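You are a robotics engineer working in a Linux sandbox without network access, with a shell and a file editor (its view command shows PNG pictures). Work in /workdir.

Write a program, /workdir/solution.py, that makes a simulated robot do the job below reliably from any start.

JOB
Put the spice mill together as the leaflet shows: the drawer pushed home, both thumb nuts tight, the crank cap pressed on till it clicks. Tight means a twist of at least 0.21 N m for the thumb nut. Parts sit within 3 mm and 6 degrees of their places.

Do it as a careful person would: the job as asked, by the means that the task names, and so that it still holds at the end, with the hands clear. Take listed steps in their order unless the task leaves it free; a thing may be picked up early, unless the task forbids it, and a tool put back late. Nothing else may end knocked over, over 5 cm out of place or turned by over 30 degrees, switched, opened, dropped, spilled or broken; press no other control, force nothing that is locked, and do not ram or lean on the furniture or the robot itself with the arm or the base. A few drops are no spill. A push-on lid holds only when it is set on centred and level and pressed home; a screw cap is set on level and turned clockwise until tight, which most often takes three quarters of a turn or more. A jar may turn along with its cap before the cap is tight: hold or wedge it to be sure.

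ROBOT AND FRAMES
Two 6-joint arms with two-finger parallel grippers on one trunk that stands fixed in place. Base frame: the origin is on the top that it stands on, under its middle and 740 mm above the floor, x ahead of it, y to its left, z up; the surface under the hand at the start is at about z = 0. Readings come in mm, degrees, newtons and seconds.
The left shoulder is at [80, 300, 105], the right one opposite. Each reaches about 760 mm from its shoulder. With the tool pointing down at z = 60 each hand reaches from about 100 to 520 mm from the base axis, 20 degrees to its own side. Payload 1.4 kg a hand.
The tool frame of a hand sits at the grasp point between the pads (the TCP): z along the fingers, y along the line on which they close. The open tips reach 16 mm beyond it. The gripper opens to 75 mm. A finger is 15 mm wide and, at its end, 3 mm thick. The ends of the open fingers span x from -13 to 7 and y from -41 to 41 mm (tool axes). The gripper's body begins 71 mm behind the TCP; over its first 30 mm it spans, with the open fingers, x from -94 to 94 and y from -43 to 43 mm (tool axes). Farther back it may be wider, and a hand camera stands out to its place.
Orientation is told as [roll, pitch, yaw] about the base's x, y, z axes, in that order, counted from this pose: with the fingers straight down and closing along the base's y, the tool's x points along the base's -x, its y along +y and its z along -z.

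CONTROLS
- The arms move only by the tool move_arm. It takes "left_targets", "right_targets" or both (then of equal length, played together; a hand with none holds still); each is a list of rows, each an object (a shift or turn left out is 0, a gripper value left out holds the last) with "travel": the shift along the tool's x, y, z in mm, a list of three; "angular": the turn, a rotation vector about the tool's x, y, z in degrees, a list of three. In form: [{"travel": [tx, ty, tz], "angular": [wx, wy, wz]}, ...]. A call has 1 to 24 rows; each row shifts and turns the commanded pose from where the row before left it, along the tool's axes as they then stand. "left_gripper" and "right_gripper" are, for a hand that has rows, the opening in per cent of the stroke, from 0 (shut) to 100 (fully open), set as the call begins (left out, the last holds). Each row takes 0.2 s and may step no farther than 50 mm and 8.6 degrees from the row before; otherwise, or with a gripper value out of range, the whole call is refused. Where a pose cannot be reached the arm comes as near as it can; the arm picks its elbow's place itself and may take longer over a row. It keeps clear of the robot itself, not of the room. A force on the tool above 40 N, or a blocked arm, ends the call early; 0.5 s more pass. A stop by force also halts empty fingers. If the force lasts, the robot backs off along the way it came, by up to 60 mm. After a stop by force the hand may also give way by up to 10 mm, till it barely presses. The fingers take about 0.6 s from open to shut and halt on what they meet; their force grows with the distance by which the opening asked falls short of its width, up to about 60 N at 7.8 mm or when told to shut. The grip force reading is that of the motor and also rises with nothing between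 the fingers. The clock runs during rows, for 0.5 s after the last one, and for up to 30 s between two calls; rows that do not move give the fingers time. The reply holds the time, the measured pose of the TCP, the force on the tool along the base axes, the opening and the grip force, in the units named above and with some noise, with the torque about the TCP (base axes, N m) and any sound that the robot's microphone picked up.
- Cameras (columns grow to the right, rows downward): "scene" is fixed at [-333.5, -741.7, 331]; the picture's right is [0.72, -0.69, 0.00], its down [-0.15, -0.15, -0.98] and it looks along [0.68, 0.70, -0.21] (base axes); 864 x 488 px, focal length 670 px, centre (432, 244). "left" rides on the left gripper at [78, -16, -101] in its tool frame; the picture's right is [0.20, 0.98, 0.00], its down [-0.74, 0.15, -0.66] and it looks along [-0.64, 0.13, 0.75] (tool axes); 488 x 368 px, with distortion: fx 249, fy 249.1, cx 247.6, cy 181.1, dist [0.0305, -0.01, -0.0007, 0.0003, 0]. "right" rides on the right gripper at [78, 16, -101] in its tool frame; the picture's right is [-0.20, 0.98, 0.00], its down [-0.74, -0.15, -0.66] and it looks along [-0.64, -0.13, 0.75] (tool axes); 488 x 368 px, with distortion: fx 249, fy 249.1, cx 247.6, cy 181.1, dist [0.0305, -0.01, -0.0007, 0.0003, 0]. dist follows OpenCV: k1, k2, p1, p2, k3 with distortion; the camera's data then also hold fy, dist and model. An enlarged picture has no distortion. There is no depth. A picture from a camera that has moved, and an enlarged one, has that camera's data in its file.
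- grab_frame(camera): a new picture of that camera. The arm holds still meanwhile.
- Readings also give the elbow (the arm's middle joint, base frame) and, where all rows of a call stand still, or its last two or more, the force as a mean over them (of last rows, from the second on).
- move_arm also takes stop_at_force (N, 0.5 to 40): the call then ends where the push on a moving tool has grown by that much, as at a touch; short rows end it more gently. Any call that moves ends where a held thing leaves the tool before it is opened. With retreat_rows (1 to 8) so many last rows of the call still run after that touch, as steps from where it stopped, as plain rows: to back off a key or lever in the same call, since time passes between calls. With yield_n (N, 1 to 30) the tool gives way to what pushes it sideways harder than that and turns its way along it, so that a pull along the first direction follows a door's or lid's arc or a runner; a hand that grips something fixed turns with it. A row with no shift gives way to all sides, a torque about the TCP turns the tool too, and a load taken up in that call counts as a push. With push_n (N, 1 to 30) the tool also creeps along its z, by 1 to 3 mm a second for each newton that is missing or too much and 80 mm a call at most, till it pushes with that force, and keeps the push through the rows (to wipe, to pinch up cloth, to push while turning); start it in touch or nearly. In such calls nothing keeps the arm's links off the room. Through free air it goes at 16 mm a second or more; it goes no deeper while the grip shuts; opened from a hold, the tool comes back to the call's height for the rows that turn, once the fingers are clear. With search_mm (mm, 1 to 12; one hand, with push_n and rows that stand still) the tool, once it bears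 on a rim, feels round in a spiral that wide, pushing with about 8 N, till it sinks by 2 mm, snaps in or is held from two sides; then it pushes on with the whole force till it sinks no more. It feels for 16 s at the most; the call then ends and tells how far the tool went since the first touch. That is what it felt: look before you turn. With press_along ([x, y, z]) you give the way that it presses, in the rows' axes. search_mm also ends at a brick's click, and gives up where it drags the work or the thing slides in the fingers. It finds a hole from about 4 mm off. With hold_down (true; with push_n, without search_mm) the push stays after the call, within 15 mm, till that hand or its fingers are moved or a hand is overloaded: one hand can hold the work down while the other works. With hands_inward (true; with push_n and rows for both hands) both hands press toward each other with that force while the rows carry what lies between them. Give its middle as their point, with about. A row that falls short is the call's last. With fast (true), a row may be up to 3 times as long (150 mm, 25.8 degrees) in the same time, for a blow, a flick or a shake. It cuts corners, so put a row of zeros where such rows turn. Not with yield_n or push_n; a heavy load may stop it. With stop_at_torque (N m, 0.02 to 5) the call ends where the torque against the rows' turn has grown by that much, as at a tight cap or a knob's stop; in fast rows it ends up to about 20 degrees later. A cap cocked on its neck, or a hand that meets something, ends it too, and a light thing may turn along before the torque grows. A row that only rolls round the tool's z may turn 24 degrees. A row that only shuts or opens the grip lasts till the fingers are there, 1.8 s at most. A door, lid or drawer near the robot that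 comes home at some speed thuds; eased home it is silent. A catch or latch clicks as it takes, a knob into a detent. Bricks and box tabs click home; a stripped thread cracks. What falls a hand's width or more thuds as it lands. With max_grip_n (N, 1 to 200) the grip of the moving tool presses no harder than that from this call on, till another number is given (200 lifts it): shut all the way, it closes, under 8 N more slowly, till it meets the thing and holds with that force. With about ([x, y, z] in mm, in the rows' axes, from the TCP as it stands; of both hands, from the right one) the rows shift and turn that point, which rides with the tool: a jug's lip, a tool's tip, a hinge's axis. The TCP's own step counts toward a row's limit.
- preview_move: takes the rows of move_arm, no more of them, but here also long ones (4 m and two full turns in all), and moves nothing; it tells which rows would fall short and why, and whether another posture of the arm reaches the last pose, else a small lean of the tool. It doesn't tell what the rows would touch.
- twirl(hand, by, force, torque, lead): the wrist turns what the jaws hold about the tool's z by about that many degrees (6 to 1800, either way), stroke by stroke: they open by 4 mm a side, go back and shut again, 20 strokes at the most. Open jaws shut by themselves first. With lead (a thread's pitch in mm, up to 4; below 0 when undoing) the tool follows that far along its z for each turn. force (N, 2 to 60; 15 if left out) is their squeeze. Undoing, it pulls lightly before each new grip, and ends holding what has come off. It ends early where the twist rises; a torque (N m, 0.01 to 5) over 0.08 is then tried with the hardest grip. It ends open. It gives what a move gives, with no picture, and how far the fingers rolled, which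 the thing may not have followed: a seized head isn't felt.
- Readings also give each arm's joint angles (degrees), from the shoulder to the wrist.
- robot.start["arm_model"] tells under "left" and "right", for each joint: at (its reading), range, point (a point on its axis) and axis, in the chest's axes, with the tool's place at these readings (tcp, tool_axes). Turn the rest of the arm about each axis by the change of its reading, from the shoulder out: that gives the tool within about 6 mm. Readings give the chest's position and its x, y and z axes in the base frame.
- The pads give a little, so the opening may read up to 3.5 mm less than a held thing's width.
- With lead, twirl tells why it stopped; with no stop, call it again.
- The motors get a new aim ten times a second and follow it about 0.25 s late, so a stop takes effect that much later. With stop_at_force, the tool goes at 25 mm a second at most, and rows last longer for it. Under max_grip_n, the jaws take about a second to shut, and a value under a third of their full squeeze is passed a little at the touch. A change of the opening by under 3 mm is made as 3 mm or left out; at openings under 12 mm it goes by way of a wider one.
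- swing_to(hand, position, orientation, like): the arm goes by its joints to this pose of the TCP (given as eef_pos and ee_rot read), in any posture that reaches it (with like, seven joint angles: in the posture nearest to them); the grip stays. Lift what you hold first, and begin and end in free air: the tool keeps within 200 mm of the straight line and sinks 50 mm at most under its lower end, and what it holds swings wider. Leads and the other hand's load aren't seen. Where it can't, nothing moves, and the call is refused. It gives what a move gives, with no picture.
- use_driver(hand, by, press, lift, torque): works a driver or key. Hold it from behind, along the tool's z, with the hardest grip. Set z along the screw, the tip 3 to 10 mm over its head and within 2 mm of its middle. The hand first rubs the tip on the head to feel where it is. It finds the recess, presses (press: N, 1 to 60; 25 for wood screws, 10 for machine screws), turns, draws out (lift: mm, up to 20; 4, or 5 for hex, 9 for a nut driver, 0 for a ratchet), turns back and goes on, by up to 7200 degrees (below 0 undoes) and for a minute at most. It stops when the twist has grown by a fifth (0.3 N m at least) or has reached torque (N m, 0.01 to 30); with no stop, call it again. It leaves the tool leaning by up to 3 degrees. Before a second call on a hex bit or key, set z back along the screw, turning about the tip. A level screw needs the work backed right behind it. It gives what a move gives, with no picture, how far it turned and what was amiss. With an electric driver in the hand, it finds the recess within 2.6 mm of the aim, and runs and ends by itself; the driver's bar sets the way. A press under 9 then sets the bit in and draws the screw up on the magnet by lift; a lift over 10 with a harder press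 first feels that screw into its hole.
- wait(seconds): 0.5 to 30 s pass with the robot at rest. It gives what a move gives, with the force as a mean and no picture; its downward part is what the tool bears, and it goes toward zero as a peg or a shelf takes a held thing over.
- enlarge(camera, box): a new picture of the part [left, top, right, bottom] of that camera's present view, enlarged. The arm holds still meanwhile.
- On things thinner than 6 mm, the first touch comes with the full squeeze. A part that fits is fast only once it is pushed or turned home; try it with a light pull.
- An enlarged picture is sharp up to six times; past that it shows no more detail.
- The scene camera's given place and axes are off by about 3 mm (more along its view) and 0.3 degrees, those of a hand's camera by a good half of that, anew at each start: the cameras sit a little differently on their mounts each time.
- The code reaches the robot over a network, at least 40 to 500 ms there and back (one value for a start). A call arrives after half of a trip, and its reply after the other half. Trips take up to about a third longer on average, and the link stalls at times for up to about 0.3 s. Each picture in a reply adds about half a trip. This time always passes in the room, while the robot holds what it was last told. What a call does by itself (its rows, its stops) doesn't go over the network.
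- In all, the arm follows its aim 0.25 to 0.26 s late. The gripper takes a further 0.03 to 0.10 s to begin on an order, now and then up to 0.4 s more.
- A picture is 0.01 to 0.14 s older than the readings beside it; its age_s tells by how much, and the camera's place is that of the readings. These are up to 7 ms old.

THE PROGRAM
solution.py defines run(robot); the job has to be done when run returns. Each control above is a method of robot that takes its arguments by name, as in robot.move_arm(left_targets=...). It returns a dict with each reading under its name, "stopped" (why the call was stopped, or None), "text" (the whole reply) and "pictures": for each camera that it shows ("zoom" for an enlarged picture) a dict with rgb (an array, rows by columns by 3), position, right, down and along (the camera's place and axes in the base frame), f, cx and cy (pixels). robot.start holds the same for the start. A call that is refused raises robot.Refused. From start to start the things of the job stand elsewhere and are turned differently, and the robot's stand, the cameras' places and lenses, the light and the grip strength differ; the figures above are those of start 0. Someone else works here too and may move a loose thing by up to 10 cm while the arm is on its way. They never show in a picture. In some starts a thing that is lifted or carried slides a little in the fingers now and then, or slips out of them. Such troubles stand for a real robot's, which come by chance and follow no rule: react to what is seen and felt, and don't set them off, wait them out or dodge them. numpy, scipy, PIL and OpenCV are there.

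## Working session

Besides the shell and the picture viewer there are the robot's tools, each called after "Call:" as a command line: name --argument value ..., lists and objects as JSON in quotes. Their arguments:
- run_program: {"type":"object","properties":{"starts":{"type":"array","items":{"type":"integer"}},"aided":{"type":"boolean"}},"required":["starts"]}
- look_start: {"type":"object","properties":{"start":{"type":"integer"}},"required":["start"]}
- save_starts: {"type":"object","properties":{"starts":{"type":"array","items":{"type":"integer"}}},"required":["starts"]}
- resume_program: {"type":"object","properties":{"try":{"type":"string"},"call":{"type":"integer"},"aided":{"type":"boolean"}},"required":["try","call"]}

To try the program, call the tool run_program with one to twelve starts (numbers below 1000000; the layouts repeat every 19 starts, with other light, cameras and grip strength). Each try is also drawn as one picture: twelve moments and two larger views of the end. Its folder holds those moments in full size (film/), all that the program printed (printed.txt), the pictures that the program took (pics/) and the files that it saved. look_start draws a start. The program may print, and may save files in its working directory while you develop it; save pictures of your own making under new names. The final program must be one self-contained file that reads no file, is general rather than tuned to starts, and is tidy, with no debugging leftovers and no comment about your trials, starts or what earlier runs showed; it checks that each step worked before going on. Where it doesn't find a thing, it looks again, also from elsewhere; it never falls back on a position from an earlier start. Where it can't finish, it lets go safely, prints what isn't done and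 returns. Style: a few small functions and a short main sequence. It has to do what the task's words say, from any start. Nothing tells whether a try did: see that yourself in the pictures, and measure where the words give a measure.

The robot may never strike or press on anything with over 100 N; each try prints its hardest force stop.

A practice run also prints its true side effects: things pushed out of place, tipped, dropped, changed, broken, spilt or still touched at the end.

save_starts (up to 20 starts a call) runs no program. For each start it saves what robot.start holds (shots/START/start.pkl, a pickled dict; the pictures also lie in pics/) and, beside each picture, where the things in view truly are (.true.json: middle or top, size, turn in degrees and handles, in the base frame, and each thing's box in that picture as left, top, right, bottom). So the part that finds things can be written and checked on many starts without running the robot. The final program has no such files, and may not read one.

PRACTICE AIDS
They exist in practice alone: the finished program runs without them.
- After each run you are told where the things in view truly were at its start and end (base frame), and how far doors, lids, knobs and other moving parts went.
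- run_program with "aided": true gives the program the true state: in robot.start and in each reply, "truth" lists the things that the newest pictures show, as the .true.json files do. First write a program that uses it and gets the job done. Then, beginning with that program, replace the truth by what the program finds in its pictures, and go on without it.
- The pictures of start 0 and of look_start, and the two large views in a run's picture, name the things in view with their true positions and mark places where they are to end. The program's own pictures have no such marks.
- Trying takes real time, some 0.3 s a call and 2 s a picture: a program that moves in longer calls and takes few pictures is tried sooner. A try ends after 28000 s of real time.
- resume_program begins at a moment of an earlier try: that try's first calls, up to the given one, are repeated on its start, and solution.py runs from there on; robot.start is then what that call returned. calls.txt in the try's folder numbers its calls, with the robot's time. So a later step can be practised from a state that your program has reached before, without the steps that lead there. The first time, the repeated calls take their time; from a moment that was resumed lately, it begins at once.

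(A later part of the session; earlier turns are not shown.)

```bash
cd /workdir; cat src/82_place.py src/85_finish.py; cat dev/h.py dev/sv.py dev/sv2.py dev/t12.py dev/truth.py
```

```text
# ---------------------------------------------------------------- putting parts on

def anchor(cell, views, target):
    """Sets each view right by the mill as it stands round the target, and brings the mill's pose up to date."""
    fixed = [cell.mill, *(part for part in cell.parts if part.placed and part.name not in ("bush", "shaft", "crank"))]
    others = cell.occluders(*fixed)
    slides = [slide(view, fixed, view.pixels(6, target), others) for view in views]
    note("slides", [s for s, _ in slides], *[apply(m, target) - target for _, m in slides])
    if max(score for score, _ in slides) < 0.25:
        raise Trouble("the mill is not where it was")
    slides = [slid if score > 0.2 else np.eye(4) for score, slid in slides]
    drift = shift(*np.mean([apply(slid, target) - target for slid in slides], 0)[:2])
    for view, slid in zip(views, slides):
        view.pose = drift @ inverse(slid) @ view.pose
    cell.move_mill(drift)
    fit = Fit(views, fixed, target, (1, 1, 0.01, 0.01, 0.01, 0.7), 1.5, others)
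    note("mill", fit.score, untwist(shift(*-target) @ fit.motion @ shift(*target)))
    cell.move_mill(fit.motion)
    for view in views:
        fit = Fit([view], fixed, target, (1.0, 0.2), 1.5, others)
        note("anchor", fit.score, untwist(shift(*-target) @ fit.motion @ shift(*target)))
        view.pose = inverse(fit.motion) @ view.pose
    return views


class Placing:
    """Takes the part that an arm holds over its guides to its seat, while the other arm watches."""

    def __init__(self, cell, arm):
        self.cell, self.arm, self.part, self.offset = cell, arm, arm.load, np.eye(4)
        self.lead = self.part.shape.high * (self.part.way < 0)
        plan = rate_placings(cell, arm, self.part, inverse(arm.in_hand)[None], [arm.gap + 1.5], -1.5)
        self.rating, self.spin, self.stop = (column[0] for column in plan)
        note("place", self.rating, self.stop)

    def tool(self, distance, aside=(0, 0), yaw=0.0):
        pose = self.offset @ on_way(self.cell, self.part, distance) @ shift(*swing(UP, self.part.way)[:3, :2] @ aside)
        return pose @ turn(Z, yaw) @ self.spin @ inverse(self.arm.in_hand)

    def nose(self, distance):
        """Where the leading end of the part belongs, so far before its seat."""
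        return apply(on_way(self.cell, self.part, distance), self.lead)

    def miss(self, distance):
        there = self.offset @ on_way(self.cell, self.part, distance)
        return apply(inverse(there) @ self.part.pose, self.lead) - self.lead

    def watch(self, target, eye):
        """Brings the other hand's camera to where it sees the target from the side, across the view from the eye."""
        arm, across = self.arm, unit(eye - target)
        tools = way_in(self.cell, self.part, self.stop) @ self.spin @ inverse(arm.in_hand)
        keep_off = [body for tool in [*tools, tools[-1] @ BACK] for body in arm.bodies(arm.solve(tool))[2:]]
        self.cell.look_from(self.cell.other(arm), target, (150, 240),
                            lambda way: -abs(way @ across) - abs(way[:, Z] - 0.3), keep_off=keep_off)

    def line_up(self, distance, guide, thorough):
        """Measures the held part and its guide, and brings the one just before the other."""
        cell, arm, part, target = self.cell, self.arm, self.part, self.nose(distance)
        arm.line(self.tool(distance + 6))
        views = [hand.picture(target, 62) for hand in (arm, cell.other(arm))]
        if thorough or not views[0].sees(target + 3 * (np.eye(3) - 0.3), [*cell.occluders(guide, cell.mill)]).any():
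            self.watch(target, views[1].eye)
            views.append(cell.other(arm).picture(target, 62))
        anchor(cell, views, target)
        refit(cell, views, part, (2, 2), 4)
        arm.in_hand, self.offset = inverse(arm.tool) @ part.pose, np.eye(4)
        if guide is not cell.mill:
            seated = guide.pose = on_way(cell, guide, 0) @ guide.slump
            refit(cell, views, guide, (0.7, 1.5), 3, seated[:3, 3])
            self.offset = shift(*(apply(guide.pose @ inverse(seated), target) - target)[:2])
        note("miss", self.miss(distance), self.offset[:2, 3], untwist(inverse(on_way(cell, part, 0) @ self.spin) @ part.pose)[3:])
        for _ in range(4):
            arm.line(self.tool(distance + 2.5), free=True)
            if length(np.cross(self.miss(distance), part.way)) < 0.8:
                break
        note("lined", self.miss(distance))

    def thread(self, distance, guide):
        """Passes the part over a guide: it lines up, if the guide is named, and hops about till it sinks."""
        deep = max(distance - 5.5, -2)
        for hop in range(15):
            if self.miss(distance) @ self.part.way < -2.5:
                return
            if guide and hop % 5 == 0:
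                self.line_up(distance, guide, hop > 0)
            aside = 0.9 * np.sqrt(hop % 5 + hop // 5 * (hop % 5 > 0)) * np.array([np.cos(2.4 * hop), np.sin(2.4 * hop)])
            aside -= (hop % 5 > 0) * 1.3 * self.arm.tool[:2, Z] * self.part.way[Z]
            wiggle = [self.tool(deep, 2.2 * np.sin((2 * t + hop, 3 * t)), 4 * np.sin(t))
                      for t in np.arange(0, 6.3, 0.35) if hop > 1 and not guide]
            self.arm.line(self.tool(distance + 2.5, aside), self.tool(deep, aside), *wiggle, step=2.5 if guide else 6)
            note("hop", hop, distance, self.miss(distance), self.arm.reply[self.arm.name + "_force"])
        raise Trouble(f"the {self.part.name} does not go on")

    def run(self):
        cell, arm, part = self.cell, self.arm, self.part
        cell.travel(arm, arm.solve(self.tool(part.gates[0][0] + HOVER)))
        check_hold(cell, arm)
        self.watch(self.nose(max(distance for distance, name in part.gates if name)), (arm.tool @ arm.mount)[:3, 3])
        for distance, name in part.gates:
            self.thread(distance, name and (cell.mill if name == "mill" else cell.part(name)))
        arm.line(self.tool(self.stop), step=6, push=-0.8 * part.way)
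        note("seated", self.miss(0), arm.reply[arm.name + "_force"])
        let_go(arm)
        part.pose = on_way(cell, part, part.stops[0] if part.way[Z] else self.stop) @ part.slump @ self.spin


def put_on(cell, arm):
    part = arm.load
    placing = Placing(cell, arm)
    if not np.isfinite(placing.rating):
        raise Trouble("cannot place")
    placing.run()
    score = refit(cell, anchor(cell, [arm.picture(part.middle, 62) for arm in cell.arms], part.middle), part, (1.5, 1.5), 3)
    note("result", untwist(inverse(on_way(cell, part, 0) @ placing.spin) @ part.pose))
    if score < 0.3:
        raise Trouble("not seen in place")
    part.placed, part.pose = True, on_way(cell, part, distance_to_go(cell, part) * bool(part.stops[0] or not part.way[Z])) @ part.slump


def distance_to_go(cell, part):
    return (inverse(on_way(cell, part, 0)) @ part.pose)[:3, 3] @ part.way


# ---------------------------------------------------------------- pushing, turning and pressing

TIGHT, NUT_GAP = 0.21, 44.0


def get_hold(cell, part, carry, merit=lambda tools: 0):
    """Pinches a part that is on the mill, so that it can be taken through the motions of carry."""
    options = [(ratings + merit(tools), tools, arm) for arm in cell.arms for ratings, tools in [rate_picks(cell, arm, part, carry)]]
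    ratings, tools, arm = max(options, key=lambda option: option[0].max())
    note("hold", part.name, arm.name, ratings.max(), tools[ratings.argmax()][:3, 2])
    if not np.isfinite(ratings.max()):
        raise Trouble(f"no hand can get at the {part.name}")
    cell.park(cell.other(arm))
    take(cell, arm, part, tools[ratings.argmax()], part.widths[ratings.argmax()])
    return arm


def push_home(cell, part):
    carry = shift(*np.outer(-cell.mill.pose[:3, :3] @ part.way, np.array([0.5, 1]) * (distance_to_go(cell, part) + 2.5)))
    arm = get_hold(cell, part, carry)
    arm.line(*carry @ arm.tool, step=8)
    let_go(arm)
    sight(cell, arm, part, (2, 1), 4)
    note("result", untwist(inverse(on_way(cell, part, 0)) @ part.pose))


def widest_stroke(cell, arm, part):
    """The rating, the angle and the first grasp of the longest clockwise stroke that the arm can give a nut."""
    grasps = combine(part.spins, part.grasps)
    high, low = (on_way(cell, part, height) @ grasps for height in (part.stops[0], 0.5))
    gaps = np.full(len(grasps), NUT_GAP)
    clear = rate(arm, [(high, gaps), (low, gaps), (high @ BACK, gaps)], cell.when_alone(arm, part), 1.5) > -np.inf
    steps = np.cumprod([np.roll(clear.reshape(len(part.spins), -1), k, 0) for k in range(9)], 0).sum(0) - 1
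    ratings = np.where(steps > 1, steps + part.merits, -np.inf).ravel()
    return ratings.max(), 15 * steps.flat[ratings.argmax()], grasps[ratings.argmax()], arm


def tighten(cell, part):
    """Turns a nut clockwise, stroke by stroke, till it resists with the twist wanted."""
    rating, stroke, grasp, arm = max((widest_stroke(cell, arm, part) for arm in cell.arms), key=lambda option: option[0])
    note("stroke", arm.name, rating, stroke, grasp[:3, 2])
    if not np.isfinite(rating):
        raise Trouble("no hand can turn the nut")
    cell.park(cell.other(arm))
    height = distance_to_go(cell, part)
    close_in(cell, arm, part, shift(z=max(2 - height, 0)) @ part.pose @ grasp, NUT_GAP)
    axis, twists = shift(*(part.pose - on_way(cell, part, 0))[:2, 3]) @ on_way(cell, part, 0), []
    for left in np.arange(height, -2.5, -stroke / 360):
        arc = arm.solve(axis @ shift(z=max(left, 2)) @ turn(Z, -np.arange(0, stroke + 1, 7.5)) @ grasp)
        for k, piece in enumerate(np.split(arc, range(3, len(arc), 2) if left < 0.5 else 1)):
            arm.play(piece if k else [arc[0], *piece], None if k else 18)
            twists.append(arm.reply[arm.name + "_ft_torque"][Z])
            note("twist", left, k, 100 * twists[-1], arm.gap, arm.reply[arm.name + "_force"], untwist(inverse(arm.links(piece[-1])[-1]) @ arm.tool))
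            rise = np.array(twists) - min(np.median(twists[:12]), 0.15)
            if left < 1.5 and (rise[-1] > TIGHT + 0.12 or (rise[-15:] > TIGHT + 0.04).sum() > 3):
                part.pose = on_way(cell, part, 0)
                return let_go(arm)
        arm.play([arc[-1], *arc[::-1]], NUT_GAP)
    raise Trouble("the nut does not get tight")


def look_round(cell, target, distances, radius):
    """A view of the target from each hand, obliquely from above and across each other."""
    views = []
    for arm in cell.arms:
        cell.look_from(arm, target, distances, lambda way: -2 * abs(way[:, Z] - 0.55) - sum(
            abs(way @ unit(view.eye - target)) for view in views))
        views.append(arm.picture(target, radius))
    return views


def square_yaw(cell, shaft):
    """Measures how far the shaft's square is turned against the mill, from -45 to 45 degrees."""
    shaft.pose, others = on_way(cell, shaft, 0), cell.occluders(shaft)
    target, yaws, scores = apply(shaft.pose, SQUARE.middle), np.arange(-45, 45, 2.0), 0
    for view in look_round(cell, target, (130, 180), 20):
        pose = slide(view, [shaft], view.pixels(4, target), others)[1] @ shaft.pose
        pose = Fit([view], [Body(SHAFT, pose)], target, (2, 0.3), 1, others).motion @ pose
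        scores += np.array([slide(view, [Body(SQUARE, pose @ turn(Z, yaw))], 2, others)[0] for yaw in yaws])
        note("square", yaws[scores.argmax()], 100 * scores.max(), 100 * np.median(scores))
    return yaws[scores.argmax()]


def crank_yaw(cell, crank):
    """Measures how far the crank is turned against the mill."""
    seated = on_way(cell, crank, 0)
    views = anchor(cell, look_round(cell, apply(seated, CRANK.middle), (170, 240), 70), seated[:3, 3])
    poses = combine(on_way(cell, crank, 0), turn(Z, np.arange(-24, 25, 4)), twist((0, 0, 0, 4, 0, 0), (0, -13, 0)))
    fits = [Fit(views, [Body(CRANK, pose)], pose[:3, 3], (1, 3), 3, cell.occluders(crank)) for pose in poses]
    crank.pose = max(((fit.score, fit.motion @ pose) for fit, pose in zip(fits, poses)), key=lambda option: option[0])[1]
    note("crank", max(fit.score for fit in fits), untwist(inverse(on_way(cell, crank, 0)) @ crank.pose), views=views, part=crank, pose=crank.pose)
    return untwist(inverse(on_way(cell, crank, 0)) @ crank.pose)[-1]


def turn_square(cell, part, measure, tolerance):
    """Turns a part about the mill's axis till it measures square with the mill."""
    for _ in range(4):
        yaw = measure(cell, part)
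        if abs(yaw) < tolerance:
            return
        carry = cell.mill.pose @ turn(Z, np.linspace(0, -yaw, 5)[1:]) @ inverse(cell.mill.pose)
        arm = get_hold(cell, part, carry)
        arm.line(*carry @ arm.tool)
        let_go(arm)
    raise Trouble(f"the {part.name} does not stay square with the mill")


def press_on(cell, part):
    """Presses the cap down, ever harder, till it clicks."""
    arm = get_hold(cell, part, shift(z=[-2]), lambda tools: -30 * tools[:, Z, Z])
    joints, clicked = arm.solve(shift(z=-2) @ arm.tool), False
    for force in range(6, 37, 3):
        arm.play([joints] * 3, push=-force * UP)
        note("press", force, distance_to_go(cell, part), arm.reply[arm.name + "_force"], untwist(inverse(arm.links(joints)[-1]) @ arm.tool), arm.reply["text"].split("chest axes")[-1][60:])
        clicked = any(sound in arm.reply["text"] for sound in ("snap", "click"))
        if clicked:
            break
    arm.play([joints] * 3)
    let_go(arm)
    if not clicked:
        raise Trouble("the cap did not click")
    part.pose = on_way(cell, part, 1)
"practice harness"
import sys,time,types,pickle,os,glob,json
import numpy as np, cv2
import dbg, truth
class H:
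    def __init__(s,G,robot):
        s.G=G; s.L=types.SimpleNamespace(**G); s.robot=dbg.Spy(robot); s.n=0; s.S=dbg.startno(); s.t0=time.time(); s.log=open('notes.txt','w'); s.base=0; s.quiet=()
        G['note']=s.note; A=G['Arm']; play=A.play; jl=open('joints.txt','w')
        def logged(a,path,*x,**k):
            d=np.sign(np.diff([a.joints,*path],axis=0)[-1].round(1)); play(a,path,*x,**k)
            print(s.base+s.robot.calls,a.name[0],a.load and a.load.name,''.join('-0+'[int(v)+1] for v in d),(a.goal-a.joints).round(2),a.reply[a.name+'_force'],a.reply[a.name+'_ft_torque'],file=jl,flush=True)
        A.play=logged
    def note(s,*a,views=None,part=None,fit=None,others=(),pose=None):
        f=lambda x:(f'{x:.2f}' if isinstance(x,(float,np.floating)) else np.array2string(np.asarray(x,float),precision=1,suppress_small=True,separator=' ').replace('  ',' ') if isinstance(x,(np.ndarray,list,tuple)) else str(x))
        t=f'{s.base+s.robot.calls} '+' '.join(map(f,a))
        if views is not None:
            L=s.L; b=L.Body(part.shape,fit.motion@part.pose if pose is None else pose)
            dbg.sheet([dbg.up(v,dbg.overlay(L,v,[b],others=others,col=(0,255,255))) for v in views],len(views),f'fit{s.base+s.robot.calls:04d}_{part.name}.jpg')
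        print(t,file=s.log,flush=True)
    def save(s,cell,tag):
        st=dict(calls=s.base+s.robot.calls,mill=cell.mill.pose,boards=[b.pose for b in cell.boards],unseen=cell.unseen.pose,
          parts=[{k:v for k,v in vars(p).items() if k in('pose','placed','seat')} for p in cell.parts],
          arms=[{**{k:v for k,v in vars(a).items() if k not in('robot','load','reply')},'load':cell.parts.index(a.load) if a.load else None} for a in cell.arms])
        pickle.dump(st,open(f'state_{tag}.pkl','wb')); s.note('== saved',tag,f'cpu {time.process_time():.0f} real {time.time()-s.t0:.0f} clock',cell.arms[0].reply.get('clock'))
    def load(s,path):
        st=pickle.load(open(path,'rb')); L=s.L; s.base=st['calls']
        s.robot.start=dict(s.robot.start,pictures={n:a['lens'] for n,a in zip(('left','right'),st['arms'])})
        cell=L.Cell(s.robot); cell.mill.pose=cell.backdrop.pose=st['mill']; cell.unseen.pose=st['unseen']
        for b,p in zip(cell.boards,st['boards']): b.pose=p
        for p,d in zip(cell.parts,st['parts']): p.pose,p.placed=d['pose'],d['placed']
        for a,d in zip(cell.arms,st['arms']):
            vars(a).update(d); a.load=None if d['load'] is None else cell.parts[d['load']]
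        return cell
    def true(s,name):
        return [(np.round(t['centre'],1).tolist(),t['yaw'],t['tilt']) for t in s.robot.truth if name in t['name']]
    def truth_survey(s,cell):
        L=s.L; W=dbg.to_mine(L,cell)
        for arm,sg in zip(cell.arms,(1,-1)):
            for x in (220,450):
                try: cell.look_from(arm,np.array([x,cell.mill.pose[1,3]+sg*300,10.]),(200,380),lambda w:w[:,2]); arm.picture()
                except L.Trouble: pass
            cell.park(arm)
        pickle.dump(s.robot.truth,open(f'/workdir/dev/truth_{s.S%19}.pkl','wb'))
        truth.seed(L,cell,s.robot.truth,W); cell.unseen.pose=None
        s.note('missing',*[p.name for p in cell.parts if p.pose is None],'tilted',*[p.name for p in cell.parts if p.pose is not None and 5<p.t['tilt']<170])
import sys,pickle,glob; sys.path.insert(0,'/workdir/dev')
from why import *
from view import *
RUNS={int(d.split('start')[1]):d for d in sorted(glob.glob('/workdir/runs/03[1-9]_start*')) if glob.glob(d+'/survey.pkl')}
def load(S):
    cell=offline(S,RUNS[S]+'/state_0.pkl'); D=pickle.load(open(RUNS[S]+'/survey.pkl','rb'))
    shots=[]
    for s in D['shots']:
        arm=cell.arms[s['arm']=='right']; arm.gap=s['gap']; tool=arm.links(s['joints'])[-1]
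        shots.append(dict(s,arm=arm,whole=View(s['whole'],tool@arm.mount,arm.hand(tool)),zoom=View(s['zoom'],tool@arm.mount,arm.hand(tool))))
    W=cell.mill.pose@inverse(shift(*dbg.MILLXY[S%19]))
    return cell,shots,D['truth'],W
if __name__=='__main__':
    cell,shots,T,W=load(int(sys.argv[1]))
    sheet([dbg.up(s[sys.argv[2]],bright(s[sys.argv[2]].rgb)) for s in shots],4)
    for t in T: print(t['name'],np.round(t['centre']),t['yaw'],t['tilt'])
from sv import *
import truth,time
from scipy.spatial.transform import Rotation
def go(S,verbose=False):
    cell,shots,T,W=load(S); log=[]
    def note(*a,**k):
        log.append(' '.join(f'{x:.2f}' if isinstance(x,(float,np.floating)) else str(np.round(x,0)) if isinstance(x,np.ndarray) else str(x) for x in a))
    L.note=note; t0=time.process_time()
    for s in shots:
        arm=s['arm']; side=1 if arm.name=='left' else -1; board=cell.boards[side<0]
        def picture(target=None,radius=0):
            if target is not None:
                z=s['zoom']; r=z.pixels(radius-10,target)
                if z.holds(z.project(target),r): return z
            return s['whole']
        arm.picture=picture; sv=Survey(cell,arm); log.append(f'-- {arm.name} {s["k"]}')
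        if board.pose is None: sv.find_board(board,side)
        if board.pose is None: continue
        sv.cover(board.pose,board.shape.pieces[1:])
        for name in PAINTS:
            for p in cell.parts:
                if p.name==name and p.pose is None and (cell.parts.index(p)<5)==(side>0): sv.find_part(p)
    out=[]
    for b,n in zip(cell.boards,('burr board','parts board')):
        t=[t for t in T if n in t['name']][0]
        out.append('board -' if b.pose is None else f"board {np.round((inverse(W)@b.pose)[:2,3]-t['centre'][:2]).astype(int)}")
    for p in cell.parts:
        ts=[t for t in T if truth.NAMES.get(t['name'])==p.name]
        if p.pose is None: out.append(f'{p.name} MISSING'); continue
        m=apply(inverse(W),p.middle); t=min(ts,key=lambda t:length(m-t['centre'])); e=m-t['centre']; tilt=angle_between(p.pose[:3,2],UP)
        dt=min(abs(tilt-t['tilt']),abs(180-tilt-t['tilt']) if p.name in REVERSIBLE else 999)
        if length(e)>5 or dt>5 or verbose: out.append(f"{p.name} {np.round(e).astype(int)} tilt {tilt:.0f}/{t['tilt']}")
    print(S,f'{time.process_time()-t0:.0f}s',' | '.join(out),flush=True)
    open(f'/tmp/sv{S}.txt','w').write('\n'.join(log))
if __name__=='__main__':
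    for S in sys.argv[1:]: go(int(S))
def run(robot):
    import sys,traceback,pickle; sys.path.insert(0,'/workdir/dev')
    import h
    H=h.H(globals(),robot)
    cell=Cell(H.robot); prepare(cell); H.save(cell,'0'); shots=[]
    last={}
    for name in ('grab_frame','enlarge'):
        def wrap(f):
            def g(**k):
                r=f(**k); last['p']=list(r['pictures'].values())[0]; return r
            return g
        setattr(H.robot,name,wrap(getattr(H.robot,name)))
    for arm,sg in zip(cell.arms,(1,-1)):
        cell.park(cell.other(arm))
        for k,(x,y) in enumerate([(60,-85),(60,85),(-130,85),(-130,-85),(-30,-60),(-30,60)]):
            target=apply(cell.mill.pose,(x,sg*(300+y),15))
            old=[s['way'] for s in shots if s['arm']==arm.name] if k>3 else []
            merit=lambda w:np.min([2*w[:,2]]+[1+angle_between(w,o)/60 for o in old],0)
            try: cell.look_from(arm,target,(290,380),merit)
            except Trouble as e: note('no view',arm.name,k); continue
            v=arm.picture(); whole=last['p']; arm.picture(target,130)
            shots.append(dict(arm=arm.name,k=k,target=target,way=unit(v.eye-target),joints=arm.joints,gap=arm.gap,whole=whole,zoom=last['p']))
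            note(arm.name,k,shots[-1]['way'],length(v.eye-target))
    pickle.dump(dict(shots=shots,truth=H.robot.truth),open('survey.pkl','wb'))
    print(len(H.robot.truth),len(shots))
import json,pickle,numpy as np
NAMES={'spice drawer':'drawer','brass bush':'bush','burr shaft':'shaft','ring burr':'burr','copper hopper':'hopper','black pillar':'pillar','bridge bar':'bridge','thumb nut':'nut','white spacer':'spacer','red grind ring':'ring','mill crank':'crank','red crank cap':'cap'}
def shots(s):
    th={}
    for c in ['scene','left','right']:
        for t in json.load(open(f'/workdir/shots/{s}/pics/000_{c}.true.json'))['things']:
            if 'size' in t: th[(t['name'],tuple(t['centre']))]=t
    return list(th.values())
def pose_of(L,t,shape):
    n=NAMES.get(t['name']); yaw=t['yaw']+{'drawer':90,'burr':90,'bridge':90,'crank':90}.get(n,0)
    R=L.turn(L.Z,yaw)@L.turn(L.X,180 if t['tilt']>170 else 0)
    return L.shift(*t['centre'])@R@L.shift(*-shape.middle)
def seed(L,cell,truth,W=np.eye(4)):
    for t in truth:
        if 'board' in t['name']:
            cell.boards['parts' in t['name']].pose=W@L.shift(*t['centre'][:2])@L.turn(L.Z,t['yaw']+90)
        elif t['name'] in NAMES:
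            free=[p for p in cell.parts if p.name==NAMES[t['name']] and p.pose is None]
            if free: free[0].pose=W@pose_of(L,t,free[0].shape); free[0].t=t
```

```bash
cd /workdir/dev; cat view.py dbg.py why.py; OMP_NUM_THREADS=1 python3 sv.py 2 whole
```

```text
import numpy as np, cv2
def sheet(ims,cols,fn='/tmp/a.png',scale=1.,gain=True):
    h=max(i.shape[0] for i in ims); w=max(i.shape[1] for i in ims)
    W=np.zeros((h*((len(ims)+cols-1)//cols),w*cols,3),np.uint8)
    for k,i in enumerate(ims):
        W[(k//cols)*h:(k//cols)*h+i.shape[0],(k%cols)*w:(k%cols)*w+i.shape[1]]=i
        cv2.putText(W,str(k),((k%cols)*w+3,(k//cols)*h+14),0,.5,(255,255,0),1)
    if scale!=1: W=cv2.resize(W,None,fx=scale,fy=scale,interpolation=cv2.INTER_AREA if scale<1 else cv2.INTER_CUBIC)
    cv2.imwrite(fn,W[...,::-1])
def bright(i,t=200):
    return np.clip(i*(t/max(30,np.percentile(i.max(2),97))),0,255).astype(np.uint8)
import numpy as np, cv2, pickle, time
from view import *
np.set_printoptions(precision=2,suppress=True,linewidth=170)
def overlay(L,view,bodies,scale=1,others=(),col=(255,0,255),im=None):
    if im is None:
        im=bright(view.rgb); im=cv2.resize(im,None,fx=scale,fy=scale,interpolation=cv2.INTER_CUBIC)
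    for b in bodies:
        i=view.edges(b.shape,b.pose,[o for o in list(bodies)+list(others) if o is not b])
        if len(i):
            for u in (view.project(L.apply(b.pose,b.shape.points[i]))+.5)*scale-.5: 
                x,y=int(round(u[0])),int(round(u[1]))
                if 0<=x<im.shape[1] and 0<=y<im.shape[0]: im[y,x]=col
    return im
def up(view,im):
    return np.ascontiguousarray(im[::-1,::-1]) if view.pose[2,1]>0 else im
def label(im,t):
    im=np.ascontiguousarray(im); cv2.putText(im,t,(3,im.shape[0]-6),0,.45,(255,255,0),1); return im
MILLXY={s:((337.5 if s<2 else 387.5),y) for s,y in enumerate([10,110,110,-40,10,110,10,10,-190,-190,-190,60,60,-90,-40,110,110,10,110])}
def startno():
    import os
    return int(os.getcwd().split('start')[-1].split('_')[0])
class Spy:
    "forwards calls, keeps the newest truth"
    def __init__(s,robot): s.r=robot; s.start=robot.start; s.Refused=robot.Refused; s.truth=[]; s.calls=0; s.texts=open('texts.txt','w'); s.take(robot.start)
    def take(s,rep):
        new=[t for t in rep.get('truth',[]) if 'size' in t]
        for t in new:
            same=[o for o in s.truth if o['name']==t['name']]
            two=t['name'] in('thumb nut','black pillar')
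            if same and (not two or len(same)==2 or min(np.linalg.norm(np.subtract(o['centre'],t['centre'])) for o in same)<5):
                s.truth.remove(min(same,key=lambda o:np.linalg.norm(np.subtract(o['centre'],t['centre']))))
            s.truth.append(t)
    def __getattr__(s,n):
        f=getattr(s.r,n)
        def g(**k):
            r=f(**k); s.calls+=1; s.take(r); s.texts.write(f'{s.calls} {n} '+str({a:b for a,b in k.items() if 'targets' not in a})+' '+r['text'].replace('\n',' | ')+'\n'); s.texts.flush(); return r
        return g
def to_mine(L,cell):
    x,y=MILLXY[startno()%19]
    return cell.mill.pose@L.inverse(L.shift(x,y))
import sys,time,pickle; sys.path.insert(0,'/workdir/dev')
from lib import *; import lib as L, truth, dbg
np.set_printoptions(linewidth=200)
def offline(S,state=None):
    class R: start=pickle.load(open(f'/workdir/shots/{S%19}/start.pkl','rb'))
    cell=Cell(R); cell.unseen.pose=None
    if state is None:
        cell.mill.pose=cell.backdrop.pose=shift(*dbg.MILLXY[S%19]); truth.seed(L,cell,truth.shots(S%19))
        for a in cell.arms: a.aim=a.goal=a.motors=a.rest; a.gap=0
    else:
        st=pickle.load(open(state,'rb')); cell.mill.pose=cell.backdrop.pose=st['mill']
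        for b,p in zip(cell.boards,st['boards']): b.pose=p
        for p,d in zip(cell.parts,st['parts']): p.pose,p.placed=d['pose'],d['placed']
        for a,d in zip(cell.arms,st['arms']): vars(a).update(d); a.load=None if d['load'] is None else cell.parts[d['load']]
    return cell
def nm(b):
    if b is None: return 'self'
    return getattr(b,'name',None) or ([k for k,v in vars(L).items() if v is b.shape]+['otherarm'])[0]
def explain(arm,st,bodies):
    alive=np.all([leeway(arm.solve(t))>2 for t,_ in st],0); print(' ',arm.name,'ik',[int((leeway(arm.solve(t))>2).sum()) for t,_ in st],alive.sum(),'of',len(alive))
    for k,(t,g) in enumerate(st):
        bad={}
        for b in [None]+bodies:
            r=clearance(arm,arm.solve(t[alive]),g[alive],[b] if b else [])
            if (r<=0).sum()>bad.get('self',0): bad[nm(b)]=int((r<=0).sum())
        alive[alive]=clearance(arm,arm.solve(t[alive]),g[alive],bodies)>0
        print('    ',k,bad,alive.sum())
    return alive
def why_place(cell,arm,p,sel=slice(None),drop=0):
    way=[combine(pose,p.spins,p.grasps[sel]) for pose in way_in(cell,p,drop)]; w=np.tile(p.widths[sel],len(p.spins))
    return explain(arm,[(way[-1],opened(w)-4),*((t,w) for t in way),(way[-1]@BACK,opened(w)-4)],cell.when_alone(arm,p))
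def why_pick(cell,arm,p,sel=slice(None)):
    t=combine(p.pose,p.spins,p.grasps[sel]); w=np.tile(p.widths[sel],len(p.spins))
    return explain(arm,[(t,opened(w)+2),(t,w+4),(t@shift(z=-20),opened(w)+4),(t@BACK,opened(w)+10)],cell.when_alone(arm))
mill leaflet [647.  90. 133.] -90.0 0
brass bush [215. 304.   9.] -180.0 0
spice drawer [259. 404.  35.] 86.0 0
burr shaft [374. 403.  78.] -46.0 0
ring burr [409. 537.  30.] 130.0 12
copper hopper [403. 278.  33.] 9.0 27
black pillar [ 470. -186.   48.] -89.0 0
black pillar [ 471. -246.   48.] -89.0 0
bridge bar [ 269. -139.   24.] -89.0 0
white spacer [ 478. -283.   19.] 52.0 0
red grind ring [ 220. -182.   14.] 155.0 39
mill crank [ 404. -127.   41.] -89.0 0
thumb nut [ 343. -205.   19.] 77.0 0
thumb nut [ 407. -262.   19.] 121.0 0
red crank cap [ 386. -203.   21.] -121.0 0
cream burr board [373. 410.  14.] -90.0 0
cream parts board [ 370. -167.   13.] -89.0 0
mill body [371. 110.  87.] -90.0 0
```

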